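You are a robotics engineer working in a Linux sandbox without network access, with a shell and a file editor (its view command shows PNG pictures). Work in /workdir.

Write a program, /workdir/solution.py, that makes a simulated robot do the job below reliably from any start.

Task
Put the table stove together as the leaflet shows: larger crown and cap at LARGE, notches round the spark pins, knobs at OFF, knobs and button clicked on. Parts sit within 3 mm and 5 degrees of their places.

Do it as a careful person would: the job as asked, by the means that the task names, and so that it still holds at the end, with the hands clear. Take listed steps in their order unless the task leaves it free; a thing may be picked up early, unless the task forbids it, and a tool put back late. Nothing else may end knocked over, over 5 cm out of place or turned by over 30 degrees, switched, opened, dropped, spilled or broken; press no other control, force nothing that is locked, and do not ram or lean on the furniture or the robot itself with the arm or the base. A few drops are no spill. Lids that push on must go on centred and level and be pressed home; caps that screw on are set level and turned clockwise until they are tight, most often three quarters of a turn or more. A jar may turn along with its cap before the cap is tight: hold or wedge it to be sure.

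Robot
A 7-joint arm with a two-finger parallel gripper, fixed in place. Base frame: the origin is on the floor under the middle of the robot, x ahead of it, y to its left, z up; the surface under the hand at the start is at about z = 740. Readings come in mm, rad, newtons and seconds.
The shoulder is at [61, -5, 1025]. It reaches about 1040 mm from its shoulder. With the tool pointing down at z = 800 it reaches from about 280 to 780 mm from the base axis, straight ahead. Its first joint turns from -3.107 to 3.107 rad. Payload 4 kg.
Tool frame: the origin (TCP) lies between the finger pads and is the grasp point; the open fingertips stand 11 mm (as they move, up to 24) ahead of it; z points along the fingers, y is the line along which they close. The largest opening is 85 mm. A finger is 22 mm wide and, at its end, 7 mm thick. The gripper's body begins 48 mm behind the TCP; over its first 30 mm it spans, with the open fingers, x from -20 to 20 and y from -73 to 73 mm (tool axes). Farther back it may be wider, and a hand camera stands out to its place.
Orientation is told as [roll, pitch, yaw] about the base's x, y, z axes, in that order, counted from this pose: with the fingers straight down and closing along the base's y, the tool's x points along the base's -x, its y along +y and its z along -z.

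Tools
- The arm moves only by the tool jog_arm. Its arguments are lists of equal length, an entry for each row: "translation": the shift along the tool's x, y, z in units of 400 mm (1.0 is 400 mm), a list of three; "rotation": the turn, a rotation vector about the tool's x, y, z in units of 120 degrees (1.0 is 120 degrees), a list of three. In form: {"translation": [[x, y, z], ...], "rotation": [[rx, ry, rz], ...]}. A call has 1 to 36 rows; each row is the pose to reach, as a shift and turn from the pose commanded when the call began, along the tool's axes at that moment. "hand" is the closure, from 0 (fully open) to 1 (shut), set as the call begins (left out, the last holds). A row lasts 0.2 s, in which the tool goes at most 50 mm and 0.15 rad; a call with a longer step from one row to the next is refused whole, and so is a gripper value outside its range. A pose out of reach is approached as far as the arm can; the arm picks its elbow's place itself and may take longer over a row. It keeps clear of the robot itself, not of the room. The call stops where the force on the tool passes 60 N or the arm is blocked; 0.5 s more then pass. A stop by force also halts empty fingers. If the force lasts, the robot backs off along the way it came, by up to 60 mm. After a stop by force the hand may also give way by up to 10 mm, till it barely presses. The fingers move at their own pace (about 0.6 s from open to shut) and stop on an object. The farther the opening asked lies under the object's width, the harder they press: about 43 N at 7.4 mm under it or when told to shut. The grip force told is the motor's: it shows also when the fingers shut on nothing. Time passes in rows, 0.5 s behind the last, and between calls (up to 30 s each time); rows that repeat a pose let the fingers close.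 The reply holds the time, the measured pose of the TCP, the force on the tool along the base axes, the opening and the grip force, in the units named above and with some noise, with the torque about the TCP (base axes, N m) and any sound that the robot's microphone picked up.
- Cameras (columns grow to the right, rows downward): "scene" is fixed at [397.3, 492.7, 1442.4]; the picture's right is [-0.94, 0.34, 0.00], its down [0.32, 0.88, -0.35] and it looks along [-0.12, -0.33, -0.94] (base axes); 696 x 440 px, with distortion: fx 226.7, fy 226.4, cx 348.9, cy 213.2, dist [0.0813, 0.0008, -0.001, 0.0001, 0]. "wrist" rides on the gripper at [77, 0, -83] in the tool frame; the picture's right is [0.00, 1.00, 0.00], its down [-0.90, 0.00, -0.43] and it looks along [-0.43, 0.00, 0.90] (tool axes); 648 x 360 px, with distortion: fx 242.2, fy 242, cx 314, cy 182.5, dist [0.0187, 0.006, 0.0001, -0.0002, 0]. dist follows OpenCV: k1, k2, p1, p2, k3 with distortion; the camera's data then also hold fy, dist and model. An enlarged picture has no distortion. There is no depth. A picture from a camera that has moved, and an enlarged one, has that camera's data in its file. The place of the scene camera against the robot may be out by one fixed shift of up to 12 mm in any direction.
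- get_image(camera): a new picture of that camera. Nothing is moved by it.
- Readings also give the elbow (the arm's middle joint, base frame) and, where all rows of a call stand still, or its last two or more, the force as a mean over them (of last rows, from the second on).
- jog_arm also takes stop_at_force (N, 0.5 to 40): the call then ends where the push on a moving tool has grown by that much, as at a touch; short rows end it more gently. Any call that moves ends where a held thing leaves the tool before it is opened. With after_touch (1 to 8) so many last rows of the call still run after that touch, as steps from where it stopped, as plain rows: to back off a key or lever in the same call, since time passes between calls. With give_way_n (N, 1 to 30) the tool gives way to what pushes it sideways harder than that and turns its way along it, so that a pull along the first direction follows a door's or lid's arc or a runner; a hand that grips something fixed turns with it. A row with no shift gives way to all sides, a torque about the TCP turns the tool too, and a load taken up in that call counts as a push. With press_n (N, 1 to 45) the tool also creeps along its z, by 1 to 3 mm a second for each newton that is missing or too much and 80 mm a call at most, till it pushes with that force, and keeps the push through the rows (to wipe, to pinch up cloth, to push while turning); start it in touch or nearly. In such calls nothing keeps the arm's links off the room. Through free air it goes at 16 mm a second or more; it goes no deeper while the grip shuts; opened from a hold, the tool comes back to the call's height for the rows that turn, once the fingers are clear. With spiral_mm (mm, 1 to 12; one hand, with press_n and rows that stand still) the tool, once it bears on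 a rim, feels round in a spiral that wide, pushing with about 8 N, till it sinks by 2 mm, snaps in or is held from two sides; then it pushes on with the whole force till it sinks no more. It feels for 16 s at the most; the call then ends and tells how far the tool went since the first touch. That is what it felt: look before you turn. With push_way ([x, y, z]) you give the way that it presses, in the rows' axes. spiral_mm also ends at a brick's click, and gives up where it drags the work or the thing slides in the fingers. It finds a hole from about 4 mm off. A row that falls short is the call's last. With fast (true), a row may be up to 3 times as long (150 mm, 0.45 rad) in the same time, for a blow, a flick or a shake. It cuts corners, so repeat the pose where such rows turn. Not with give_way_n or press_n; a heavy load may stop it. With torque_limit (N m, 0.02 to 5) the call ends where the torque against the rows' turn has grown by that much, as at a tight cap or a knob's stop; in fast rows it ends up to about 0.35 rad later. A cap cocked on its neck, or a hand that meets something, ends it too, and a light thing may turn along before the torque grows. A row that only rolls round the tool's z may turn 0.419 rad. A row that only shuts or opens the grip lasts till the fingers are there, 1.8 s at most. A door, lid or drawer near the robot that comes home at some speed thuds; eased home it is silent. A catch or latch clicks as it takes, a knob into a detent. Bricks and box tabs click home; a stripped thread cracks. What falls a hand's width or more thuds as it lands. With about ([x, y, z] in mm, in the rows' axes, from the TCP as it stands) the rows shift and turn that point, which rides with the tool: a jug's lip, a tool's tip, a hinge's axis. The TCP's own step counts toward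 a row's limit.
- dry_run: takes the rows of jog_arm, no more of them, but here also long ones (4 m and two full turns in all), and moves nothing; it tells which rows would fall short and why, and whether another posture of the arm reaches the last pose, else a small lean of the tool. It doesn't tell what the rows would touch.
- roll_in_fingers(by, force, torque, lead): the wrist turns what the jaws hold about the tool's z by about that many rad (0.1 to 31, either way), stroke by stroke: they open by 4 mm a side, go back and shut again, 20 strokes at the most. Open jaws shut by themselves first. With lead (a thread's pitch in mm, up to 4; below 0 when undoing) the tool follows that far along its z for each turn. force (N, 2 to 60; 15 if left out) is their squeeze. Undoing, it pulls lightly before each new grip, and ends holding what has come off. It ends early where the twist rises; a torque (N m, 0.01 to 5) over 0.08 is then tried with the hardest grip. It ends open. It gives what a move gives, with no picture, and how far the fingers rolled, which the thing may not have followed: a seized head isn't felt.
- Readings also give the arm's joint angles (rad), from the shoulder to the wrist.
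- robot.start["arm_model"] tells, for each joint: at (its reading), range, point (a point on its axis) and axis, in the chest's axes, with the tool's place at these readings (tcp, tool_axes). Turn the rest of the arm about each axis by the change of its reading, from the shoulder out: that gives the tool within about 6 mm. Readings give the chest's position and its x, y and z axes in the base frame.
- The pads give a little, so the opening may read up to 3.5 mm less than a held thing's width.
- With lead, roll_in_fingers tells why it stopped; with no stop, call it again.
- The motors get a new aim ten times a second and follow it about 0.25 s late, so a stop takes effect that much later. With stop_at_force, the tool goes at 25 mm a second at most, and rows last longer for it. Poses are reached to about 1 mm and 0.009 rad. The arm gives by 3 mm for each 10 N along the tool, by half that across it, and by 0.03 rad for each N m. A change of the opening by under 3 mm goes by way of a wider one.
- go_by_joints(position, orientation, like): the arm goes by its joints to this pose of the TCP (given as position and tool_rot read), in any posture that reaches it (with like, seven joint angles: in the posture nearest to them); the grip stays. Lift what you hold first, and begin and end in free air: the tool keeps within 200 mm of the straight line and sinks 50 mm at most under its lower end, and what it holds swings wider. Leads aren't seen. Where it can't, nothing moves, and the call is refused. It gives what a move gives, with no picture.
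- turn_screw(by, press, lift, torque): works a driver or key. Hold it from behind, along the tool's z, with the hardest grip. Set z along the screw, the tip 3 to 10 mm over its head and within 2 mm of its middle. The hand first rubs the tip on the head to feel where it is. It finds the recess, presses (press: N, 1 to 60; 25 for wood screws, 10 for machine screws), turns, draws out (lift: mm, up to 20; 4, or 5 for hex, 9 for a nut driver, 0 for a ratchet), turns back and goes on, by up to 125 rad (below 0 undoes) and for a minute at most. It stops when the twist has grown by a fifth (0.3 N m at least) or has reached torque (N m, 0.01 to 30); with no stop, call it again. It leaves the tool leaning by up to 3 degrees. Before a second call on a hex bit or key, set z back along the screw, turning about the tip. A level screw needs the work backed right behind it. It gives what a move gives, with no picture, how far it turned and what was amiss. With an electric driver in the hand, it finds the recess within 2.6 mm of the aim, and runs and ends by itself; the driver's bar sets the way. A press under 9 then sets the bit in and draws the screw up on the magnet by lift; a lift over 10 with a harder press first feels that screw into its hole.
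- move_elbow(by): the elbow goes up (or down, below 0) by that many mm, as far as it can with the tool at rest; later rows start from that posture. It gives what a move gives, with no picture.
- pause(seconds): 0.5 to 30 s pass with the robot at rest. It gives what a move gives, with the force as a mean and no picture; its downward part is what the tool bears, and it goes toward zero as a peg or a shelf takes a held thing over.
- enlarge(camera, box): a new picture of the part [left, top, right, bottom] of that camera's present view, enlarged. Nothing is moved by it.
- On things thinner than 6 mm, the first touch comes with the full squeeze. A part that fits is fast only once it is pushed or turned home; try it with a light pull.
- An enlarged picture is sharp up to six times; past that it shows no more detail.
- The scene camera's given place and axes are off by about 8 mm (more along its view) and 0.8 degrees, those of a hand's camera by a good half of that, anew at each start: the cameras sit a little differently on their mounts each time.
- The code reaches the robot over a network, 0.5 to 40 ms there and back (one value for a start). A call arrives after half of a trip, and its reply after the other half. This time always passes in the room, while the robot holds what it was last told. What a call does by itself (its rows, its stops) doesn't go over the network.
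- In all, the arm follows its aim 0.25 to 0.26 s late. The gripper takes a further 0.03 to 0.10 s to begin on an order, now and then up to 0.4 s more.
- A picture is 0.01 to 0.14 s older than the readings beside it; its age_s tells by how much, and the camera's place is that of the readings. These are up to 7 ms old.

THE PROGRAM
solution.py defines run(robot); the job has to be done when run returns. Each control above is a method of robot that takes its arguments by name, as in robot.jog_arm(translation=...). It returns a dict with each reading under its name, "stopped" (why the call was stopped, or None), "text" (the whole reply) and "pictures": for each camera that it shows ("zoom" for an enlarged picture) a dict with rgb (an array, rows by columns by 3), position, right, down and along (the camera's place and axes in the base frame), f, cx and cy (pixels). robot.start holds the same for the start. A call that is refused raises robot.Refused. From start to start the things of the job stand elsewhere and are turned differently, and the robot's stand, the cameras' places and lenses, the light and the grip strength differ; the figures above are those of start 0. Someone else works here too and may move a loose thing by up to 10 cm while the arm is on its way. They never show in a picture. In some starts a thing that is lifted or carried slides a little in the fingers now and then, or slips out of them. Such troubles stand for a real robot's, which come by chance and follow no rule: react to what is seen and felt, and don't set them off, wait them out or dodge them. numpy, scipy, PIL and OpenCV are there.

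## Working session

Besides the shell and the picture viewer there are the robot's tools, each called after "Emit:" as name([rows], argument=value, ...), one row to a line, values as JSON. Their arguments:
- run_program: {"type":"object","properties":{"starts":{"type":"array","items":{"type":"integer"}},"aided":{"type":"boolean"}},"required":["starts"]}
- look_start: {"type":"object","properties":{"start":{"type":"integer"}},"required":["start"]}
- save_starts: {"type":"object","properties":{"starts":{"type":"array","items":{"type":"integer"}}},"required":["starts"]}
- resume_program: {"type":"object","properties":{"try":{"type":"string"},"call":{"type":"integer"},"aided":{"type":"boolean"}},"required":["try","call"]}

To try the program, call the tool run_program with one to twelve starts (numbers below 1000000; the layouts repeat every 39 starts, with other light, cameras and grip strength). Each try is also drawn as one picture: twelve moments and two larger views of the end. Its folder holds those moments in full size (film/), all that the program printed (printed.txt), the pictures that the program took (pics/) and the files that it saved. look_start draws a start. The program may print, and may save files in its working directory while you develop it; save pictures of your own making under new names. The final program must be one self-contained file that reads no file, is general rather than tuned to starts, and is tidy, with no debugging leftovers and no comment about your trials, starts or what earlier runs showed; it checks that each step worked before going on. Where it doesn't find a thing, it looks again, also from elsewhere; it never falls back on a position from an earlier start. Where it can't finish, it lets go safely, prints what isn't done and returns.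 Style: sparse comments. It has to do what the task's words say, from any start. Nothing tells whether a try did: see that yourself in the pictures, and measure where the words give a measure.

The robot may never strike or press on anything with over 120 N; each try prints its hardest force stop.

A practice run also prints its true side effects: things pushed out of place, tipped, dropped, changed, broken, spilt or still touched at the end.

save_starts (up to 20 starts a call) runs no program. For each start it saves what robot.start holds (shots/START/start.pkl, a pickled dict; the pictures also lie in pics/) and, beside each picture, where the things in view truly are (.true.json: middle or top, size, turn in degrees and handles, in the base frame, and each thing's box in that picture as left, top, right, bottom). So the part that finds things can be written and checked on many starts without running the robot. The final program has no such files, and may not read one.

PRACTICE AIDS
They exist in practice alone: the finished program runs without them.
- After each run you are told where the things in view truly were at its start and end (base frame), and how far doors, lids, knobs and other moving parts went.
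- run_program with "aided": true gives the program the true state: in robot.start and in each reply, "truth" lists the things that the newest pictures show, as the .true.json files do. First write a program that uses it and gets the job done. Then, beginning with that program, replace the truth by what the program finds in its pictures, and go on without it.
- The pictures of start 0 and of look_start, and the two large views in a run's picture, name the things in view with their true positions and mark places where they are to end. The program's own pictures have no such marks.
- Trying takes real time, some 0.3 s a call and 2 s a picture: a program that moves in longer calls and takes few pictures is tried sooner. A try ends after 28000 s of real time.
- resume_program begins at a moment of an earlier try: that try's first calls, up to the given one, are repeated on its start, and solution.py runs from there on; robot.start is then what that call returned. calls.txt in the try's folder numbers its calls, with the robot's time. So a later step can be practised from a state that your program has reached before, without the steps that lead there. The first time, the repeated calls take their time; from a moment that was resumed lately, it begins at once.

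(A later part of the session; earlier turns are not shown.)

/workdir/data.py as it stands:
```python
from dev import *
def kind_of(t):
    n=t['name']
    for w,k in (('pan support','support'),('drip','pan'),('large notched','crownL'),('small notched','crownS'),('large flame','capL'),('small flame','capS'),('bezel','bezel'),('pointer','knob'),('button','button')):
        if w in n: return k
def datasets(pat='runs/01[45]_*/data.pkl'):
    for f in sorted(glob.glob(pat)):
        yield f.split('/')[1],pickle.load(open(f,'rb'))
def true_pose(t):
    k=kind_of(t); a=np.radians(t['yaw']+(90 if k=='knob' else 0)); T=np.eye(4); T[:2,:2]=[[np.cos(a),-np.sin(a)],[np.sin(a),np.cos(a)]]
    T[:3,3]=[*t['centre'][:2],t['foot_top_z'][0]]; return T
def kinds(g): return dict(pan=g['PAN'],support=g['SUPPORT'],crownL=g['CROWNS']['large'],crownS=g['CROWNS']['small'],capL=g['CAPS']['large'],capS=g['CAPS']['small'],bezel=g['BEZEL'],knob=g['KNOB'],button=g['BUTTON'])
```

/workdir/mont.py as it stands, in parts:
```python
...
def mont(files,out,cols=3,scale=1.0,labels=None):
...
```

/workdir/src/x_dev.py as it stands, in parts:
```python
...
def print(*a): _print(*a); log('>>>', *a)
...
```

```bash
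cd /workdir; cat src/e_world.py src/f_job.py
```

```text
# ---------------------------------------------------------------- the table and what stands on it

TRAY_FLOOR, TRAY_RIM = 3.7, 11.0
TRAY_EDGE = joined([straight_line((150 * s, -150, 9), (150 * s, 150, 9), (s, 0, 0), 12) for s in (1, -1)]
                   + [straight_line((-125, 175 * s, 9), (125, 175 * s, 9), (0, s, 0), 12) for s in (1, -1)])
LEAFLET_EDGE = joined([straight_line((210 * s, -96, 0), (210 * s, y, z), (s, 0, 0), 10)
                       for s in (1, -1) for y, z in ((38, 265), (50, 0))]
                      + [straight_line((-210, -96, 0), (210, -96, 0), (0, -1, 0), 16)])


def find_sheet(views, frame, edge, around, within):
    """The pose of a pale tray or leaflet, by its edge against the wood. Searches x, y and turn."""
    points, outward, _ = edge
    colours = [cv2.GaussianBlur(np.log(view.rgb + np.float32(12)), (0, 0), 0.8) for view in views]
    best, within = np.array(around, float), np.array(within, float)
    for pace, band in ((7.0, 8.0), (2.0, 3.5), (0.7, 2.0)):
        paces = np.array([pace, pace, pace / 250])
        ticks = [b + np.arange(-w, w + 1e-6, p) for b, w, p in zip(best, within, paces)]
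        places = box(ticks[0], ticks[1], [0])
        scores = np.zeros((len(ticks[2]), len(places)))
        for row, angle in zip(scores, ticks[2]):
            sides = carry(turn(z=angle), np.stack([points + band * outward, points - band * outward]))
            for view, colour in zip(views, colours):
                pixels = view.project(carry(frame, sides[:, None] + places[:, None]))
                brown = view.pick(colour[..., 0] - colour[..., 2], pixels)
                row += (np.clip(brown[0] - brown[1], -0.4, 0.4) * view.sees(pixels).all(0)).sum(1)
        k, i = np.unravel_index(scores.argmax(), scores.shape)
        best, within = np.r_[places[i, :2], ticks[2][k]], 1.5 * paces
    return frame @ shift(*best[:2]) @ turn(z=best[2]) if scores.max() > 4 else None


def seats_on(stove, side):
    """The seats in the leaflet's order; side is that of the large burner."""
    pairs = (('large', side), ('small', -side))

    def at(x, y, z, facing=0.0):
        return stove @ shift(x, y, z) @ turn(z=facing)

    seats = [Part(PAN, at(x * BURNER_X, BURNER_Y, 0)) for _, x in pairs]
    seats += [Part(CROWNS[size], at(x * BURNER_X, BURNER_Y, 8.3, -math.pi / 2)) for size, x in pairs]
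    seats += [Part(CAPS[size], at(x * BURNER_X, BURNER_Y, 24)) for size, x in pairs]
    seats += [Part(SUPPORT, at(x * BURNER_X, BURNER_Y, 0)) for _, x in pairs]
    seats += [Part(BEZEL, at(x * BURNER_X, CONTROL_Y, 0)) for _, x in pairs]
    seats += [Part(KNOB, at(x * BURNER_X, CONTROL_Y, 5, math.pi / 2)) for _, x in pairs]
    return seats + [Part(BUTTON, at(0, CONTROL_Y, 3))]


class Move:
    """A part's way to a goal, where it may be turned by one of the turns.

    Planning fills in the hold, the opening around it, and the tool where the part lies and where it goes.
    """

    def __init__(self, part, goal, turns):
        self.part, self.goal, self.turns = part, goal, turns
        self.cost, self.hold, self.opening, self.source, self.target = math.inf, None, None, None, None


class World:
    """What is known to stand where, and how the hand gets on among it."""

    def __init__(self, stove, side):
        self.stove, self.table = stove, raised(stove, -STOVE_HEIGHT)
        self.seats = seats_on(stove, side)
        self.trays, self.leaflet = [], self.table @ shift(0, 320)
        self.loose, self.leads, self.filled = [], [], []
        self.perches, self.snags = [], []       # where bezels were kept; tool poses at which a finger met something

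    def free_seats(self, kind=None):
        return [seat for seat in self.seats if kind in (None, seat.kind) and seat not in self.filled]

    def known(self, kind):
        return [part for part in self.loose if part.kind is kind]

    def misses(self, kind):
        return len(self.known(kind)) < len(self.free_seats(kind))

    def seat_of(self, part):
        """The free seat in which the part lies true, if any."""
        for seat in self.free_seats(part.kind):
            miss = difference(seat.pose, part.pose)
            turned = part.kind.period and abs(wrap(miss[5], part.kind.period)) > 0.05
            if length(miss[:2]) < 2 and abs(miss[2]) < 2.2 and lean(part.pose) < 0.06 and not turned:
                return seat
        return None

    def on_table(self, place):
        x, y, _ = np.abs(local(self.stove, place) + [0, 10, 0])
        return x > 220 or y > 130

    def floor(self, place):
        """The height of the stove's plate, the tray or the table under the place."""
        if not self.on_table(place):
            return self.stove[2, 3]
        on_tray = any(np.all(np.abs(local(tray, place)[:2]) < (150, 175)) for tray in self.trays)
        return self.table[2, 3] + TRAY_FLOOR * on_tray

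    def astray(self, part):
        """Whether the part leans, or lies on the stove or on another thing."""
        height = part.place[2] - self.floor(part.place) - part.kind.perch
        return not self.on_table(part.place) or height > 5 or lean(part.pose) > 0.12

    def update(self, seen):
        """Takes in the parts of one view. A new one stands for an unseen one of its kind nearby."""
        for part in seen:
            if part not in self.loose:
                same = [old for old in self.known(part.kind) if old not in seen]
                stale = min(same, key=lambda old: old.apart(part.pose), default=None)
                if stale and stale.apart(part.pose) < 130:
                    self.loose.remove(stale)
                self.loose.append(part)
                if part.kind.perch and abs(part.place[2] - self.table[2, 3] - TRAY_FLOOR - part.kind.perch) < 3:
                    self.perches.append(shift(*part.place) @ turn(z=heading(self.stove)))

    def forget(self, part):
        self.loose = [other for other in self.loose if other is not part]
        self.leads = [lead for lead in self.leads if lead.kind is not part.kind or lead.apart(part.pose) > 10]

    def blocks(self, without=None):
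        stove = self.stove
        blocks = [Block(self.table, 2000, 0, 0), Block(stove @ shift(0, -10), (221, 131), 0, 2),
                  Block(stove @ shift(145, 120), (8, 22), -10), Block(shift(*SHOULDER), 70, 100)]
        blocks += [Block(stove @ shift(x, CONTROL_Y), 4, 16.5) for x in (-BURNER_X, 0, BURNER_X)]
        for x in (-BURNER_X, BURNER_X):
            burner = stove @ shift(x, BURNER_Y)
            blocks += [Block(burner, 28, 4), Block(burner, 19, 16), Block(burner @ shift(0, -24), 2.5, 26)]
        for tray in self.trays:
            blocks += [Block(tray, (151, 176), TRAY_RIM, 16, 7), Block(tray, (150, 175), TRAY_FLOOR, 16)]
        blocks += [Block(perch, (12, 20), 0, 0) for perch in self.perches]
        blocks += [Block(self.leaflet @ shift(0, y / 2), (216, 102 - y / 2), min(2 * y + 34, 270), 0)
                   for y in range(0, 134, 17)]
        return blocks + [block for part in self.loose + self.filled if part is not without
                         for block in part.kind.blocks(part.pose)]

    def gaps(self, tools, points, without=None):
        """For each pose, the gaps between its points and each obstacle nearby."""
        tools = np.asarray(tools)
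        points = points @ tools[:, :3, :3].transpose(0, 2, 1) + tools[:, None, :3, 3]
        middle = tools[:, :3, 3].mean(0)
        reach = np.linalg.norm(points[..., :2] - middle[:2], axis=2).max() + 30
        return np.array([block.gap(points).min(1) for block in self.blocks(without)
                         if block.gap(middle * [1, 1, 0]) < reach]).T

    def best_tool(self, pose, turns, hold, opening, without=None):
        """The cost and the pose of the tool that best holds a part there, turned by one of the turns."""
        tools = [pose @ turn(z=angle) @ hold.tool for angle in turns]
        tools = [tool for tool in tools if tool[2, 2] < -0.5 and reachable(tool) and reachable(raised(tool, 50))]
        if not tools:
            return math.inf, None
        gaps = self.gaps(tools, hand_points(hold.width, opening), without)
        costs = np.where(gaps < 0.5, math.inf, np.maximum(0, 10 - gaps) ** 2 / 4).sum(1)
        costs += [abs(posture(tool)[6]) + 12 * (1 + tool[2, 2]) + 40 * max(0, 0.35 - wrist_bend(tool)) for tool in tools]
        for snag in self.snags:
            costs += [30 * (length((tool - snag)[:3, 3]) < 20 and abs(tool[:3, 1] @ snag[:3, 1]) > 0.8) for tool in tools]
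        return costs.min(), tools[costs.argmin()]

    def plan(self, part, goal, turns):
        """The best move of the part to the goal, or None."""
        move = Move(part, goal, turns)
        for hold in sorted(part.kind.holds, key=lambda hold: hold.cost):
            for spare, extra in ((12, 0), (7, 6)):
                cost, opening = hold.cost + extra, hold.width + spare
                if cost < move.cost:
                    here, source = self.best_tool(part.pose, part.kind.turns(), hold, opening, part)
                    if cost + here < move.cost:
                        release = goal if self.on_table(goal[:3, 3]) else raised(goal, hold.short)
                        there, target = self.best_tool(release, turns, hold, opening, part)
                        if cost + here + there < move.cost:
                            move.cost, move.hold, move.opening = cost + here + there, hold, opening
                            move.source, move.target = source, target
        return move if move.hold else None

    def free_spot(self, part):
        """A level place on a tray, well within reach, with the most room around it."""
        spots = [tray @ shift(x, y, TRAY_FLOOR) for tray in self.trays
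                 for x in range(-120, 121, 15) for y in range(-150, 151, 15)]
        spots = [spot for spot in spots if 330 < length((spot[:3, 3] - SHOULDER)[:2]) < 640]
        if not spots:
            return None
        places = np.array([spot[:3, 3] for spot in spots])
        room = np.min([block.gap(places + [0, 0, -1]) for block in self.blocks(part)
                       if block.pose[2, 3] + block.top > places[0, 2] + 1], 0)
        return spots[room.argmax()] if room.max() > 0.75 * part.kind.radius + 10 else None


# ---------------------------------------------------------------- finding things

TABLE_HEIGHT = 740.0
CRUISE = 66.0           # height over the stove's plate that clears everything on it
SURE, LIKELY = 0.58, 0.4    # scores of a fit in an enlarged picture


class Scout:
    """Moves about over the table and keeps the world up to date."""
    STOVE_VIEWS = ((0, 40, 0, 0.1), (-130, 20, 1.57, 0), (-100, 20, 1.57, 0.6), (-110, 50, 0, -0.3),
                   (110, 50, 0, 0.45), (100, 20, -1.57, 0.6), (130, 20, -1.57, 0))
    TABLE_VIEWS = ((420, 130), (400, -120), (0, -170), (-400, -120), (-420, 130))

    def __init__(self, arm):
        self.arm, self.eye = arm, Eye(arm)
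        self.world = None

    def find_stove(self):
        """Finds the stove, calibrates the camera on it and returns the views."""
        for distance, bearing in itertools.product((380, 460), (0.45, 0.0, 0.9, -0.5)):
            middle = SHOULDER * [1, 1, 0] + carry(turn(z=bearing), [470, 0, TABLE_HEIGHT + STOVE_HEIGHT])
            self.arm.settle(next(self.eye.viewpoints(middle, distance)))
            stove = stove_from_rings(ring_places(self.eye.picture(), middle))[0]
            if stove is None:
                continue
            views = []
            for x, y, facing, slant in self.STOVE_VIEWS:
                for tool in self.eye.viewpoints(carry(stove, [x, y, 0]), 280, heading(stove) + math.pi / 2 + facing, slant):
                    self.arm.sweep([tool])
                    views.append(self.eye.picture())
                    break
            found = calibrate(views, stove)
            if found:
                self.eye.mount, stove = found
                self.world = World(stove, large_side(views, stove))
                return views
        raise Stuck('the stove was not found')

    def get_bearings(self):
        stove_views, views = self.find_stove(), []
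        world = self.world
        for x, y in self.TABLE_VIEWS:
            self.look_at(carry(world.table, [x, y, 0]), 350)
            views.append(self.eye.picture())
            self.scan(views[-1])
        trays = [find_sheet(views, world.table, TRAY_EDGE, (x, 0, 0), (63, 84, 0.112)) for x in (-400, 400)]
        world.trays = [tray for tray in trays if tray is not None]
        leaflet = find_sheet(stove_views + views, world.table, LEAFLET_EDGE, (0, 320, 0), (140, 98, 0.196))
        if leaflet is not None:
            world.leaflet = leaflet

    def travel(self, goal, cargo=None):
        """Goes to the goal over everything, and round the front of the leaflet if need be."""
        stove = self.world.stove
        points = hand_points(self.arm.opening, self.arm.opening)
        if cargo is not None:
            points = np.r_[points, cargo]

        def aloft(tool):
            return raised(tool, max(0, stove[2, 3] + CRUISE - carry(tool, points)[:, 2].min()))

        def in_front(tool):
            return shift(*-stove[:3, 1] * max(0, local(stove, tool[:3, 3])[1] - 20)) @ tool

        up, down = aloft(self.arm.aim), aloft(goal)
        rows = [row for row in self.arm.route([up, down]) if row[2, 3] > min(up[2, 3], down[2, 3]) - 1]
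        detour = [in_front(up), in_front(down)] if self.world.gaps(rows, points).min() < 15 else []
        self.arm.sweep([up, *detour, down, goal])

    def untwist(self):
        """Brings the empty arm back into its usual posture, high over the stove."""
        arm = self.arm
        home = next(self.eye.viewpoints(carry(self.world.stove, [0, -40, 0]), 380))
        arm.line(within_reach(raised(arm.aim, max(0, home[2, 3] - arm.aim[2, 3]))))
        arm.follow(arm.route([home]))
        arm.settle(home)

    def look_at(self, target, distance, slant=0.0, aside=0.0):
        if self.arm.twisted():
            self.untwist()
        hand = hand_points(self.arm.opening, self.arm.opening)
        for extra, more in itertools.product((0, 60), (0, 0.6, -0.6, 1.2, -1.2)):
            for tool in self.eye.viewpoints(target, distance + extra, azimuth(target) + aside + more, slant):
                if self.world.gaps([tool], hand).min() > 25:
                    self.travel(tool)
                    return
        raise Trouble('there is no room to look')

    def examine(self, part):
        """What an enlarged picture shows of this kind at the part's place."""
        views = [self.eye.picture(part.corners())]
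        fit = part.kind.recognise(views, part.pose)
        return Part(part.kind, fit.pose, fit.score, views)

    def study(self, part):
        """The stray part that pictures from three sides show near this one, or None."""
        kind, views = part.kind, []
        for slant, aside in ((0, 0), (-0.45, 1.1), (-0.45, -1.1)):
            self.look_at(part.place, 200 + kind.radius, slant, aside)
            views.append(self.eye.picture(part.corners(), 25))
        fit = kind.recognise_stray(views, part.pose)
        return Part(kind, fit.pose, fit.score, views) if fit.score > kind.plain + 0.15 else None

    def scan(self, view):
        """Takes in the parts that the view shows lying level on the table."""
        world = self.world
        middle = np.r_[view.eye[:2], world.table[2, 3] + 2.5]
        hints = [hint for kind in KINDS if world.free_seats(kind) for hint in kind.hints(view, middle, 300)
                 if world.on_table(hint.place)]
        seen = []
        for hint in sorted(hints, key=lambda hint: -hint.score):
            known = [part for part in world.known(hint.kind) if part.apart(hint.pose) < 8]
            if known:
                seen += known
            elif not any(part.apart(hint.pose) < 0.6 * part.kind.radius for part in seen if part.kind is not SUPPORT):
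                found = self.examine(hint)
                if found.score > SURE:
                    seen.append(found)
                elif found.score > LIKELY:
                    world.leads.append(found)
        world.update(seen)

    def find_stray(self, kind, view, place):
        """Takes in and returns a part of this kind near the place, however it lies."""
        world = self.world
        hints = [seat for seat in world.free_seats(kind) if length((seat.place - place)[:2]) < 150]
        hints += sorted(kind.stray_hints(view, np.r_[place[:2], world.table[2, 3] + 3], 220), key=lambda hint: -hint.score)
        done, leads = [part for part in world.loose + world.filled if part.kind is kind], []
        for hint in hints:
            if (len(leads) < 5 and hint.place[2] > world.floor(hint.place) - 12
                    and not any(view.covers(part.middle, hint.middle, 0.4 * kind.radius) for part in done)):
                done.append(hint)
                fit = kind.recognise_stray([self.eye.picture(hint.corners(), 25)], hint.pose)
                leads.append(Part(kind, fit.pose, fit.score))
        for lead in sorted(leads, key=lambda lead: -lead.score):
            found = self.study(lead) if lead.score > kind.plain else None
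            if found and all(part.apart(found.pose) > 5 for part in world.loose + world.filled if part.kind is kind):
                world.loose.append(found)
                return found
        return None

    def search(self, kind, place, aside=0.0):
        """Takes in what lies around the place; if one of this kind is still missing, returns any stray one."""
        self.look_at(np.r_[place[:2], self.world.floor(place)], 310, aside=aside)
        view = self.eye.picture()
        self.scan(view)
        return self.find_stray(kind, view, place) if self.world.misses(kind) else None

    def sight(self, part):
        """The part as a fresh, close look shows it, or None if it is no longer there."""
        world = self.world
        if world.astray(part):
            found = self.study(part)
        else:
            self.look_at(part.place, 200 + part.kind.radius)
            found = self.examine(part)
            if found.score < SURE:
                found = self.study(found) if found.score > LIKELY else None
        world.forget(part)
        if found:
            world.loose.append(found)
        return found

    def locate(self, seat):
        """A loose part for the seat, just seen. One that lies astray may be in the way, and comes first."""
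        world, kind = self.world, seat.kind
        places = [seat.place] + [carry(world.table, [x, y, 0]) for x, y in self.TABLE_VIEWS + ((-110, 20), (110, 20))]
        searches = itertools.product((0.0, 0.8, -0.8), places)
        for _ in range(3 * len(places)):
            parts = world.known(kind) or [lead for lead in world.leads if lead.kind is kind]
            if parts:
                part = min(parts, key=lambda part: (not world.astray(part), part.apart(seat.pose)))
                found = self.sight(part) or self.search(kind, part.place)
                world.forget(part)
            else:
                aside, place = next(searches)
                found = self.search(kind, place, aside)
            if found:
                return found
        raise Stuck(f'no {kind.name} was found')
```

```bash
cd /workdir; cat src/g_fit.py src/x_dev.py src/x_drop.py
```

```text
# ---------------------------------------------------------------- handling

HOVER = 34.0
ATTEMPTS = 8


class Load:
    """A part in the fingers: its pose in the tool frame, and that pose as the camera saw it."""

    def __init__(self, move, in_tool):
        self.move, self.kind, self.width = move, move.part.kind, move.hold.width
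        self.in_tool, self.seen, self.swell = in_tool, in_tool, None

    @property
    def tool(self):
        return np.linalg.inv(self.in_tool)

    def corners(self):
        return carry(self.in_tool, self.kind.shape.corners)

    def fit(self, view, guess, slack, search):
        fit = Fit(self.kind.shape, view.tool @ guess, [view], slack, search, self.swell, self.move.hold.axes)
        fit.in_tool = np.linalg.inv(view.tool) @ fit.pose
        return fit

    def refit(self, view, lifted=True):
        """The part's pose after it may have slid down, turned or swung between the pads."""
        sway, swing, spin = self.kind.sway, self.kind.swing, 0.05 * bool(self.kind.period)
        fits = [self.fit(view, self.seen, [3, 0.3, 3, sway, angle, spin], 4) for angle in (0, swing)]
        fits.append(self.fit(view, self.seen, [1, 0.3, 1, 0.01, 0, spin / 2], 1.5))
        if lifted and max(fit.score for fit in fits) < 0.5:
            fits += [self.fit(view, np.linalg.inv(view.tool) @ raised(view.tool @ self.seen, -drop),
                              [4, 0.3, 4, sway, 2 * swing, spin], 7) for drop in (0, 5, 10)]
        return plainest([fit for fit in fits if fit.sight >= 0.6 * fits[2].sight])


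class Fitter:
    """Takes the parts one by one and seats them."""

    def __init__(self, robot):
        self.arm = Arm(robot)
        self.scout = Scout(self.arm)
        self.eye = self.scout.eye
        self.load = None

    @property
    def world(self):
        return self.scout.world

    def rise(self, height):
        self.arm.line(within_reach(raised(self.arm.aim, height)), pace=15)

    def holding(self):
        return self.load is not None and self.arm.opening > self.load.width - 3

    def check_grip(self):
        if not self.holding():
            raise Trouble(f'the {self.load.kind.name} slipped out of the fingers')

    def clicked(self):
        return [sound for sound in self.arm.sounds if sound in ('snap', 'pop')][-1:] == ['snap']

    def view_load(self, load):
        return self.eye.picture(carry(self.arm.pose, load.corners()), 6)

    def measure(self, part):
        """Measures the part from one more place. Where it seems to rest level, it is taken to."""
        kind, view = part.kind, self.eye.picture(part.corners())
        spin = 0.05 * bool(kind.period)
        free = Fit(kind.shape, part.pose, [*part.views, view], [2, 2, 4, 0.05, 0.05, spin], 2.5)
        fits = [Fit(kind.shape, free.pose, [view], [1, 1, 0, 0, 0, spin], 1.5)]
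        for rest in {self.world.floor(part.place) + perch for perch in (0, kind.perch)}:
            if abs(free.pose[2, 3] - rest) < 3 and lean(free.pose) < 2.5 / kind.radius:
                level = shift(*free.pose[:2, 3], rest) @ turn(z=heading(free.pose))
                fits.insert(0, Fit(kind.shape, level, [view], [2, 2, 0.2, 0, 0, spin], 2))
        fit = plainest(fits, 0.15)
        if fit.score < kind.plain:
            raise Trouble(f'the {kind.name} has moved')
        part.pose = fit.pose

    def approach(self, move):
        """Goes over the part and returns the move, planned anew if the part lies otherwise than it seemed."""
        part = move.part
        for _ in range(3):
            seemed = part.pose
            self.arm.grip(move.opening)
            self.scout.travel(raised(move.source, 50))
            self.measure(part)
            if size(difference(seemed, part.pose)) < 4.5:
                move.source = part.pose @ np.linalg.inv(seemed) @ move.source
                return move
            move = self.world.plan(part, move.goal, move.turns)
            if move is None:
                break
        raise Trouble(f'the {part.kind.name} does not lie as it seemed')

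    def pick(self, move):
        move = self.approach(move)
        arm, part, kind = self.arm, move.part, move.part.kind
        arm.line(raised(move.source, 45), rest=1)
        arm.line(move.source, pace=5, stop_at_force=4)
        if arm.pose[2, 3] > move.source[2, 3] + 2.5:
            self.world.snags.append(move.source)
            raise Trouble(f'something is in the way at the {kind.name}')
        arm.grip(0)
        load = Load(move, np.linalg.inv(arm.pose) @ part.pose)
        view = self.view_load(load)
        fit = load.fit(view, load.in_tool, [0.5, 2, 0.3, kind.sway, 0.005, 0.05 * bool(kind.period)], 3)
        if abs(arm.opening - load.width) > 2.5 or fit.score < kind.plain - 0.1:
            arm.grip(move.opening)
            raise Trouble(f'the {kind.name} is not between the fingers')
        load.in_tool, load.seen, load.swell = fit.in_tool, fit.in_tool, fit.swell
        load.seen = load.refit(view, lifted=False).in_tool
        self.load = load
        self.world.forget(part)

    def check_load(self):
        """Measures the load anew. It has slid if it is neither as it looked nor as it was taken."""
        self.check_grip()
        load = self.load
        fit = load.refit(self.view_load(load))
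        change = min((difference(before, fit.in_tool) for before in (load.seen, load.in_tool)), key=size)
        if fit.score > 0.35 and size(change) > 1:
            load.in_tool, load.seen = load.in_tool @ step(change), fit.in_tool

    def bring(self, goal):
        """Carries the load over the goal and lowers it till it touches."""
        arm, load = self.arm, self.load
        self.rise(30)
        self.check_grip()
        self.scout.travel(raised(goal @ load.tool, HOVER), load.corners())
        self.check_load()
        tool = goal @ load.tool
        arm.line(raised(tool, HOVER - 4), rest=1)
        arm.line(raised(tool, min(0, load.move.hold.short - 2.5)), pace=3, stop_at_force=6)
        self.check_grip()

    def work_home(self, goal):
        """Presses and rubs the load into its seat; returns whether it got there."""
        arm, load = self.arm, self.load

        def proud():
            return (arm.pose @ load.in_tool)[2, 3] - goal[2, 3]

        if proud() > 1.5:
            self.check_load()
        if 1.5 < proud() < 4:
            arm.press(8)
        if 2.2 < proud() < 12:
            arm.press(12, rows=4, spiral_mm=3)
        if load.kind.clicks and proud() < 4:
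            for force in (14, 22, 32):
                arm.press(force)
                if self.clicked():
                    break
        arm.ease_off()
        return proud() < 3 and (self.clicked() or not load.kind.clicks)

    def let_go(self):
        self.arm.grip(self.load.move.opening)
        self.load = None
        self.rise(45)

    def is_seated(self, seat):
        """Whether a picture shows a part sitting true in the seat."""
        kind, view = seat.kind, self.eye.picture(seat.corners())
        fits = (Fit(face, seat.pose, [view], [1.5, 1.5, 0, 0, 0, 0.1 * bool(kind.period)], 3) for face in kind.faces())
        return any(fit.score > kind.plain and kind.tone(view, fit.pose) >= 0.8 * kind.contrast
                   and length(fit.change[:2]) < 2.8 and abs(fit.change[5]) < 0.06 for fit in fits)

    def set_aside(self):
        """Puts the load down where there is room, or else where it came from."""
        world, load = self.world, self.load
        spot = world.free_spot(Part(load.kind, self.arm.pose @ load.in_tool))
        tool = None if spot is None else world.best_tool(raised(spot, 2), ALL_ROUND, load, load.move.opening)[1]
        self.bring((load.move.source if tool is None else tool) @ load.in_tool)
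        world.loose.append(Part(load.kind, self.arm.pose @ load.in_tool))
        self.let_go()

    def make_way(self, part, most):
        """Moves the part to a free spot if that costs less than most; returns whether it did."""
        spot = self.world.free_spot(part)
        move = None if spot is None else self.world.plan(part, spot, ALL_ROUND)
        if move is None or move.cost >= most:
            return False
        self.pick(move)
        self.set_aside()
        return True

    def free(self, part):
        """Moves one of the neighbours that may keep the fingers from the part."""
        others = [other for other in self.world.loose if other is not part
                  and part.apart(other.pose) < part.kind.radius + other.kind.radius + 25]
        for other in sorted(others, key=lambda other: part.apart(other.pose) - other.kind.radius):
            other = self.scout.sight(other)
            if other is None or self.make_way(other, math.inf):
                return
        raise Trouble(f'the {part.kind.name} cannot be gripped where it lies')

    def fill(self, seat):
        """Seats a part, or does what has to be done before it can be."""
        world, kind = self.world, seat.kind
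        part = self.scout.locate(seat)
        home = world.seat_of(part)
        if home and not kind.clicks:
            world.forget(part)
            world.filled.append(home)
            return
        move = world.plan(part, seat.pose, kind.turns())
        cost = move.cost if move else math.inf
        if cost > 45 and self.make_way(part, cost - 25):
            return
        if move is None:
            self.free(part)
            return
        self.pick(move)
        goal = self.load.move.target @ np.linalg.inv(self.load.move.hold.tool)
        for _ in range(3):
            self.arm.sounds.clear()
            self.bring(goal)
            if self.work_home(goal):
                break
        else:
            raise Trouble(f'the {kind.name} does not go home')
        self.let_go()
        if not self.is_seated(seat) or kind.clicks and not self.clicked():
            raise Trouble(f'the {kind.name} does not sit right')
        world.filled.append(seat)

    def recover(self, kind):
        """Frees the hand after a trouble, or else looks at what has changed under it."""
        if self.holding():
            self.set_aside()
            if not self.world.filled:
                self.scout.get_bearings()       # the bare stove may have been moved
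            return
        lost, self.load = self.load, None
        self.rise(20)
        self.scout.search(lost.kind if lost else kind, self.arm.pose[:3, 3])

    def fill_next(self):
        """Keeps at it till one more seat is filled."""
        done, troubled = len(self.world.filled), False
        kind = self.world.free_seats()[0].kind
        for _ in range(ATTEMPTS):
            try:
                if troubled:
                    self.recover(kind)
                troubled = False
                self.fill(self.world.free_seats()[0])
            except Trouble as trouble:
                print(f'Trying again: {trouble}.')
                troubled = True
            if len(self.world.filled) > done:
                return
        raise Stuck(f'the {kind.name} could not be seated')

    def assemble(self):
        while self.world.free_seats():
            self.fill_next()

    def inspect(self):
        """Looks once more at the parts that lie on top, and notes the seats that are not right."""
        for seat in self.world.seats:
            if not seat.kind.covered:
                self.scout.look_at(seat.place, 200 + seat.kind.radius)
                if not self.is_seated(seat):
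                    self.world.filled.remove(seat)

    def work(self):
        self.scout.get_bearings()
        self.assemble()
        self.inspect()
        self.assemble()
        self.scout.look_at(self.world.stove[:3, 3], 350)

    def withdraw(self):
        """Puts down what is held and lifts the hand clear."""
        if self.holding():
            try:
                self.set_aside()
            except (Trouble, self.arm.robot.Refused):
                self.arm.line(raised(self.arm.aim, -200), pace=5, stop_at_force=5)
                self.let_go()
        self.rise(100)


def run(robot):
    fitter = Fitter(robot)
    try:
        fitter.work()
        print('The stove is put together.')
    except (Stuck, Trouble, robot.Refused) as reason:
        fitter.withdraw()
        left = [seat.kind.name for seat in fitter.world.free_seats()] if fitter.world else ['all parts']
        print(f'Stopped: {reason}. Not in place: {", ".join(left) or "nothing"}.')

import sys, os, time, pickle
np.set_printoptions(precision=2, suppress=True, linewidth=200)
CALLS = [0]; TRUTH = []; LOG = open('log.txt', 'w'); _print = print; SHOTS = []
def log(*a): _print(*a, file=LOG, flush=True)
def print(*a): _print(*a); log('>>>', *a)
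def six(d): return np.r_[d[:3], np.degrees(d[3:6])].round(1)
def log_calls(robot):
    def hook(name, fn):
        def g(**kw):
            CALLS[0] += 1
            r = fn(**kw)
            if 'truth' in r: TRUTH[:] = r['truth']
            if name in ('get_image', 'enlarge'): return r
            a = {k: (len(v) if k == 'translation' else v) for k, v in kw.items() if k not in ('rotation', 'like', 'orientation', 'position', 'push_way')}
            log(' ', CALLS[0], name[:3], a, *[np.array(r[k]) for k in ('position', 'joint angles', 'contact_force', 'opening', 'grip_force', 'heard') if k in r], (r.get('stopped') or '')[:60],
                  *[l[:200] for l in r['text'].split('\n') if 'reach' in l or 'short' in l or 'touch' in l or 'spiral' in l or 'sank' in l])
            return r
        return g
    for name in ('jog_arm', 'get_image', 'enlarge', 'go_by_joints', 'move_elbow', 'pause', 'dry_run'):
        setattr(robot, name, hook(name, getattr(robot, name)))
def overlay(v, shape, pose, label):
    im = v.rgb[..., ::-1].copy()
    e = v.clear != cv2.erode(v.clear, np.ones((2, 2))); im[e] = (255, 120, 0)
    for u in shape.edges(v, pose)[1]: cv2.circle(im, tuple((u * 16).astype(int).tolist()), 9, (0, 255, 0), -1, cv2.LINE_AA, 4)
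    cv2.putText(im, label, (4, 16), 0, 0.55, (0, 255, 255), 1); return im
_Fit = Fit
class Fit(_Fit):
    def __init__(self, shape, guess, views, *a, **k):
        super().__init__(shape, guess, views, *a, **k)
        f = sys._getframe(1); names = []
        while f and len(names) < 7: names.append(f.f_code.co_name); f = f.f_back
        if 'recognise_stray' in names or 'stray_hints' in names or 'hints' in names or 'ring_sightings' in names or 'large_side' in names: return
        kind = next((q for q in KINDS if q.shape is shape), None) or (next((g.f_locals['kind'] for g in (sys._getframe(j) for j in (1, 2, 3)) if g.f_code.co_name == 'is_seated'), None) if 'is_seated' in names else None)
        if kind is None or names[0] == 'recognise': return
        report(self, kind, views, '<'.join([n for n in names if n[0] != '<' and n not in ('fit', 'refit', 'refine')][:2]))
def report(self, kind, views, who):
        shape = kind.shape
        t = min((t for t in TRUTH if 'size' in t and t['name'].split()[-1] == kind.name.split()[-1]), key=lambda t: length(self.pose[:3, 3] - t['centre']), default=None)
        tr = '' if t is None else f"TRUE d={np.r_[(carry(self.pose,[0,0,kind.height/2]) - t['centre'])].round(1)} yaw {math.degrees(wrap(heading(self.pose) - math.radians(t['yaw'] + 90 * (kind is KNOB)), kind.period or 1e-6)):.0f} tilt {t['tilt']}"
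        log(CALLS[0], who, kind.name, f'score {self.score:.2f} sight {self.sight:.2f} swell {self.swell:.1f}', six(self.change), self.pose[:3, 3].round(1), f'lean {math.degrees(lean(self.pose)):.1f}', tr)
        cv2.imwrite(f'f{CALLS[0]:04d}_{who.split("<")[0]}.jpg', overlay(views[-1], shape, self.pose, f'{CALLS[0]} {who} {self.score:.2f}'))
def after(cls, name, fn):
    old = getattr(cls, name)
    def g(self, *a, **k):
        before = getattr(getattr(self, 'load', None), 'in_tool', None)
        r = old(self, *a, **k); fn(self, r, before, *a); return r
    setattr(cls, name, g)
after(Kind, 'recognise_stray', lambda s, r, b, views, guess: report(r, s, views, 'stray%d' % len(views)))
after(Fitter, 'check_load', lambda s, r, b: log('slide', s.load.kind.name, six(difference(b, s.load.in_tool)), s.arm.opening))
after(Fitter, 'bring', lambda s, r, b, goal: log('down', s.load.kind.name, six(difference(goal, s.arm.pose @ s.load.in_tool)), bool(s.arm.stopped), s.arm.force))
after(Fitter, 'work_home', lambda s, r, b, goal: log('home', s.load.kind.name, r, six(difference(goal, s.arm.pose @ s.load.in_tool)), s.arm.sounds))
after(Fitter, 'is_seated', lambda s, r, b, seat: log('seated' if r else '>>> UNSEATED', seat.kind.name))
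after(Scout, 'untwist', lambda s, r, b: log('>>> untwist', CALLS[0]))
after(Fitter, 'set_aside', lambda s, r, b: log('>>> aside'))
after(Scout, 'search', lambda s, r, b, kind, *a: log('>>> search', kind.name, 'stray' if r else 'misses' if s.world.misses(kind) else 'level'))
after(World, 'seat_of', lambda s, r, b, part: r and log('>>> in its seat', part.kind.name))
_run = run
def run(robot):
    log_calls(robot)
    _run(robot)
    log('cpu', time.process_time(), 'calls', CALLS[0])


import random
DROPS = []
def truth_of(kind, place):
    ts = [t for t in TRUTH if 'size' in t and t['name'].split()[-1] == kind.name.split()[-1] and (kind.name.split()[0] not in ('large', 'small') or t['name'].split()[0] == kind.name.split()[0])]
    return min(ts, key=lambda t: length(place[:2] - t['centre'][:2]), default=None)
class Dropper(Fitter):
    drops = 0
    def bring(self, goal):
        if self.drops <= 0: return super().bring(goal)
        self.drops -= 1
        arm, load = self.arm, self.load
        self.rise(30)
        def sweep(goals):
            rows = arm.route(goals); n = min(len(rows), int(len(rows) * random.uniform(0.0, 1.08)) + 1)
            if not arm.follow(rows[:n]): raise Trouble('real slip')
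            self.at = arm.pose @ load.in_tool
            arm.follow(rows[n:n + 3] + [rows[min(n + 2, len(rows) - 1)]] * 4, hand=max(0, 1 - (load.width + 25) / 85))
            self.rise(25); arm.grip(0)
            raise Trouble('DROP')
        arm.sweep = sweep
        try: self.scout.travel(raised(goal @ load.tool, HOVER), load.corners())
        finally: del arm.sweep
    def recover(self, kind):
        super().recover(kind)
        if getattr(self, 'at', None) is not None:
            t, world = truth_of(kind, self.at[:3, 3]), self.world
            if t: log('>>> DROP', kind.name, 'from', local(world.stove, self.at[:3, 3]).round(), 'to', local(world.stove, t['centre']).round(), 'tilt', t['tilt'], 'call', CALLS[0])
            self.at = None
    def fill_next(self):
        seat = self.world.free_seats()[0]
        if not self.world.filled: random.seed(int(abs(self.arm.joints.sum()) * 1e4) + 1)
        self.drops = random.random() < CHANCE.get(seat.kind.name.split()[-1], 0)
        super().fill_next()
CHANCE = dict(pan=.3, crown=.3, cap=.35, support=.35, bezel=.4, knob=.3, button=.5)
Fitter = Dropper
```

```bash
cd /workdir; ls start0/pics; ls v | head -80; ls runs | tail -40; cat rp.py mont.py
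```

```text
000_scene.json
000_scene.png
000_wrist.json
000_wrist.png
a.png
a.txt
b.png
b.txt
cal0.pkl
cal22.pkl
cal37.pkl
cal6.pkl
d_22_10.0.jpg
d_22_10.1.jpg
d_22_10.2.jpg
d_22_10.3.jpg
d_22_10.4.jpg
d_22_10.5.jpg
d_22_10.7.jpg
d_22_10.8.jpg
d_22_11.0.jpg
d_22_11.1.jpg
d_22_11.2.jpg
d_22_11.3.jpg
d_22_11.4.jpg
d_22_11.5.jpg
d_22_22.0.jpg
d_22_22.1.jpg
d_22_22.2.jpg
d_22_22.3.jpg
d_22_22.4.jpg
d_22_22.5.jpg
d_22_22.6.jpg
d_22_22.7.jpg
d_22_5.0.jpg
d_22_5.1.jpg
d_22_5.2.jpg
d_22_5.3.jpg
d_22_5.4.jpg
d_22_5.5.jpg
d_22_5.6.jpg
d_22_5.7.jpg
d_22_5.9.jpg
d_22_7.1.jpg
d_22_7.3.jpg
d_22_7.4.jpg
d_22_7.5.jpg
d_22_7.6.jpg
d_22_7.7.jpg
d_22_7.8.jpg
d_22_9.0.jpg
d_22_9.1.jpg
d_22_9.2.jpg
d_22_9.3.jpg
d_22_9.4.jpg
d_22_9.5.jpg
d_22_9.7.jpg
m1.png
m2.png
o1.txt
o118.png
o137.png
o2.txt
o294.png
p0.png
p0.txt
p1.png
p1.txt
p10.png
p11.png
p2.png
p3.png
p4.png
p5.png
p6.png
p7.png
p8.png
p9.png
s_cap_1_133.png
s_cap_1_233.png
s_cap_22_147.png
s_cap_22_165.png
s_cap_2_147.png
s_cap_2_164.png
023_start12
023_start13
023_start14
023_start16
024_start39
024_start44
024_start46
024_start48
024_start49
024_start50
024_start53
024_start56
024_start57
024_start58
024_start59
024_start60
025_start46
025_start50
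025_start60
025_start64
025_start65
025_start66
026_start67
026_start68
026_start69
026_start70
026_start71
026_start72
026_start73
026_start74
026_start75
026_start76
026_start77
026_start79
027_start80
027_start81
027_start82
027_start84
027_start85
027_start86
"""replay helpers: pictures of a run by call number"""
from data import *
import re
load('a_arm','b_view','c_stove','d_parts','e_world')
K={k.name:k for k in KINDS}
def pics(run):
    calls=[int(l.split()[0]) for l in open(f'runs/{run}/calls.txt') if l.split()[-1] in('get_image','enlarge')]
    fs=sorted((f for f in glob.glob(f'runs/{run}/pics/*.png') if not os.path.basename(f).startswith('000')),key=lambda f:int(os.path.basename(f).split('_')[0]))
    assert len(fs)==len(calls),(len(fs),len(calls))
    return dict(zip(calls,fs))
def view(f,opening=85,mount=np.zeros(6)):
    p=picfile(f); v=View(p,mount,np.eye(4),opening)
    it=shift(77,0,-83); it[:3,:3]=np.array([[0,1,0],[-.9026,0,-.4305],[-.4305,0,.9026]]).T
    return View(p,mount,v.given@np.linalg.inv(it),opening)
def entries(run,who,name):
    for l in open(f'runs/{run}/log.txt'):
        m=re.match(r'(\d+) (\S+) (.*) score (\S+) .*\] \[(.*)\] lean (\S+) TRUE d=\[(.*)\]',l)
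        if m and m[2]==who and m[3]==name:
            yield int(m[1]),float(m[4]),np.array(m[5].split(),float),np.array(m[7].split(),float)
def mount_of(run):
    f=f'runs/{run}/mount.npy'
    if not os.path.exists(f):
        P=pics(run); cs=sorted(P); vs=[view(P[c]) for c in cs[1:9]]
        middle=SHOULDER*[1,1,0]+carry(turn(z=.45),[470,0,794.6])
        st=stove_from_rings(ring_places(vs[0],middle))[0]
        m,st=calibrate(vs[1:],st); np.save(f,np.r_[m,st.ravel()])
    return np.load(f)[:6]
def all_entries(run):
    for l in open(f'runs/{run}/log.txt'):
        m=re.match(r'(\d+) (\S+) (.*) score (\S+) .*\] \[(.*)\] lean (\S+) TRUE d=\[(.*)\]',l)
        if m: yield int(m[1]),m[2],m[3],float(m[4]),np.array(m[5].split(),float),np.array(m[7].split(),float)
import sys,cv2,numpy as np
def mont(files,out,cols=3,scale=1.0,labels=None):
    ims=[cv2.imread(f) if isinstance(f,str) else f for f in files]
    ims=[cv2.resize(i,None,fx=scale,fy=scale,interpolation=cv2.INTER_CUBIC if scale>1 else cv2.INTER_AREA) for i in ims]
    h=max(i.shape[0] for i in ims); w=max(i.shape[1] for i in ims)
    rows=(len(ims)+cols-1)//cols
    M=np.zeros((rows*h,cols*w,3),np.uint8)
    for k,i in enumerate(ims):
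        if i.ndim==2: i=cv2.cvtColor(i,cv2.COLOR_GRAY2BGR)
        y,x=k//cols*h,k%cols*w
        M[y:y+i.shape[0],x:x+i.shape[1]]=i
        if labels: cv2.putText(M,str(labels[k]),(x+4,y+16),0,0.5,(0,255,255),1)
    cv2.imwrite(out,M)
if __name__=='__main__':
    mont(sys.argv[4:],sys.argv[1],int(sys.argv[2]),float(sys.argv[3]),[f.split('/')[-1][:-4] for f in sys.argv[4:]])
```

View /workdir/start0/pics/000_scene.png

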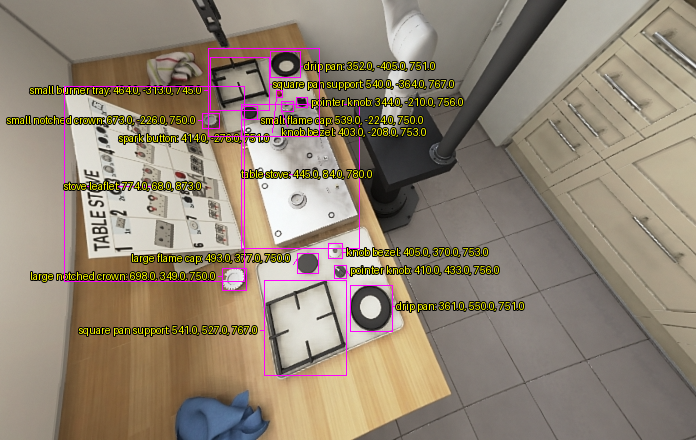

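```bash
cd /workdir; ls v | tail -n +80 | tr '\n' ' '; ls runs | head -30 | tr '\n' ' '; ls runs/001*/pics | head -40; ls pics | head
```

```text
s_cap_2_164.png s_cap_3_193.png s_cap_3_211.png s_cap_4_133.png s_cap_4_150.png s_cap_6_153.png s_cap_6_170.png s_pan_1_58.png s_pan_1_77.png s_pan_22_56.png s_pan_22_74.png s_pan_2_59.png s_pan_2_78.png s_pan_3_77.png s_pan_3_95.png s_pan_4_59.png s_pan_4_79.png s_pan_6_60.png s_pan_6_98.png seats.pkl varA.py zoomset.pkl 002_start1 004_start0 005_start0 006_start0 007_start0 008_start0 008_start22 008_start37 008_start6 009_start0 010_start0 011_start0 012_start0 013_start16 013_start22 014_start1 014_start11 014_start16 014_start22 014_start24 014_start37 015_start10 015_start24 015_start25 015_start34 015_start37 015_start6 016_start0 017_start1 017_start2 ls: cannot access 'runs/001*/pics': No such file or directory
```

```bash
cd /workdir; ls runs/002_start1/pics runs/004_start0/pics | head -60; ls runs/002_start1
```

```text
runs/002_start1/pics:
000_scene.json
000_scene.png
000_wrist.json
000_wrist.png

runs/004_start0/pics:
000_scene.json
000_scene.png
000_wrist.json
000_wrist.png
002_wrist.json
002_wrist.png
003_zoom.json
003_zoom.png
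004_zoom.json
004_zoom.png
005_zoom.json
005_zoom.png
006_zoom.json
006_zoom.png
008_wrist.json
008_wrist.png
009_zoom.json
009_zoom.png
010_zoom.json
010_zoom.png
011_zoom.json
011_zoom.png
012_zoom.json
012_zoom.png
pics
```

```bash
cd /workdir; python3 mont.py v/m1.png 3 1 runs/004_start0/pics/002_wrist.png runs/004_start0/pics/003_zoom.png runs/004_start0/pics/004_zoom.png runs/004_start0/pics/005_zoom.png runs/004_start0/pics/006_zoom.png runs/004_start0/pics/008_wrist.png
```

```text
(no output)
```

View /workdir/v/m1.png

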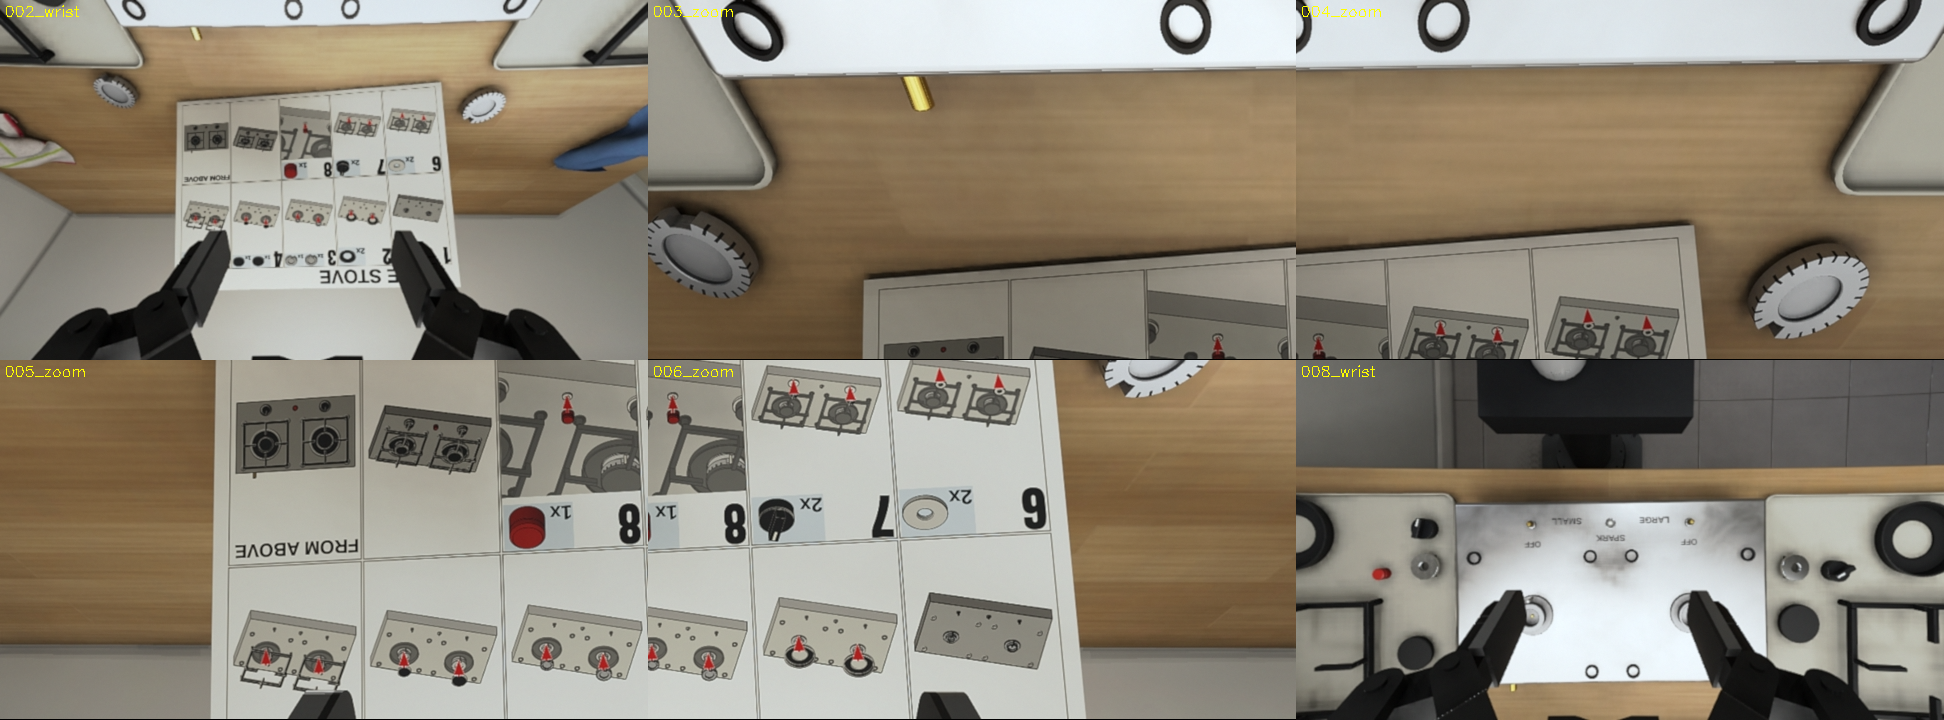

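```bash
cd /workdir; ls runs/026_start79 | grep -v '^f0' ; ls runs/026_start79/pics | tail -14; python3 - <<'E'
import cv2,glob
from mont import mont
a=cv2.imread('runs/004_start0/pics/005_zoom.png')
a=cv2.resize(a[10:150,220:510],None,fx=3,fy=3,interpolation=cv2.INTER_CUBIC)[::-1,::-1]
fs=sorted(glob.glob('runs/026_start79/film/*'))
print(fs)
b=cv2.imread(fs[-1])
mont([a.copy(),b],'v/m1.png',2,1)
E
```

```text
calls.txt
film
film.png
log.txt
pics
printed.txt
solution.py
328_zoom.json
328_zoom.png
330_zoom.json
330_zoom.png
332_zoom.json
332_zoom.png
334_zoom.json
334_zoom.png
337_zoom.json
337_zoom.png
339_zoom.json
339_zoom.png
341_zoom.json
341_zoom.png
['runs/026_start79/film/00_0s.png', 'runs/026_start79/film/01_26s.png', 'runs/026_start79/film/02_52s.png', 'runs/026_start79/film/03_72s.png', 'runs/026_start79/film/04_98s.png', 'runs/026_start79/film/05_125s.png', 'runs/026_start79/film/06_157s.png', 'runs/026_start79/film/07_195s.png', 'runs/026_start79/film/08_246s.png', 'runs/026_start79/film/09_289s.png', 'runs/026_start79/film/10_360s.png', 'runs/026_start79/film/11_428s.png']
```

View /workdir/v/m1.png

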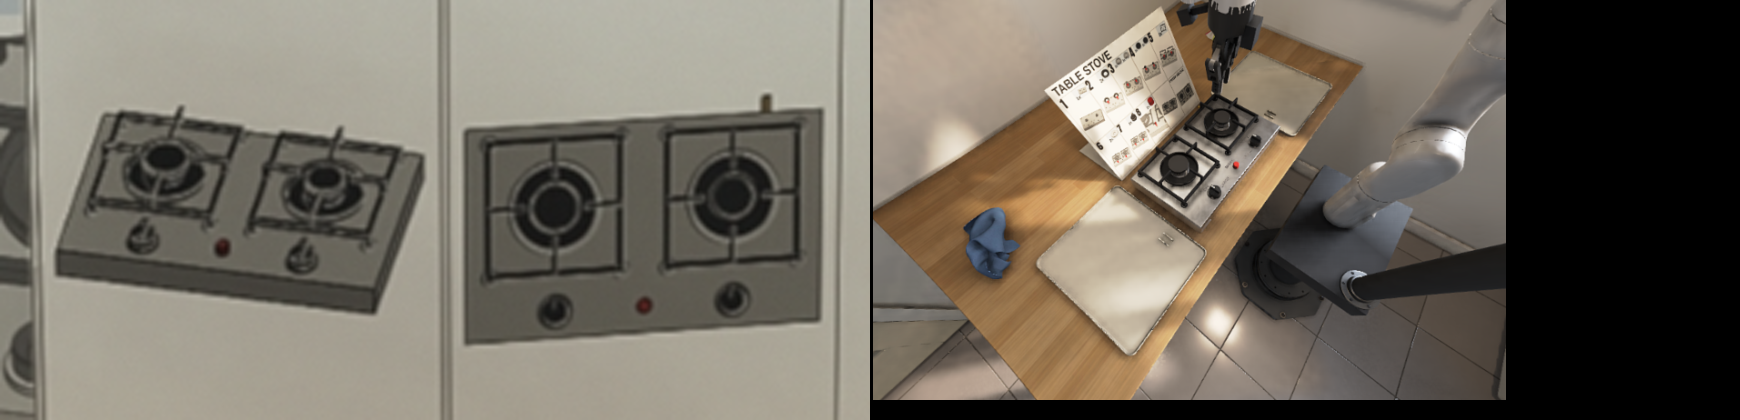

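```bash
cd /workdir; ls runs/027_start86/pics/44[3-9]*.png runs/027_start86/pics/45[0-6]*.png;  python3 mont.py v/m1.png 4 0.75 runs/027_start81/pics/153_wrist.png runs/027_start81/pics/154_zoom.png $(ls runs/027_start82/pics/13[3-6]*.png) runs/027_start84/pics/141*.png $(ls runs/027_start85/pics/35[3-7]*.png) $(ls runs/027_start86/pics/44[5-9]*.png runs/027_start86/pics/45[0-4]*.png)
```

```text
runs/027_start86/pics/445_wrist.png
runs/027_start86/pics/446_zoom.png
runs/027_start86/pics/447_zoom.png
runs/027_start86/pics/448_zoom.png
runs/027_start86/pics/450_zoom.png
runs/027_start86/pics/452_zoom.png
runs/027_start86/pics/454_zoom.png
runs/027_start86/pics/456_zoom.png
```

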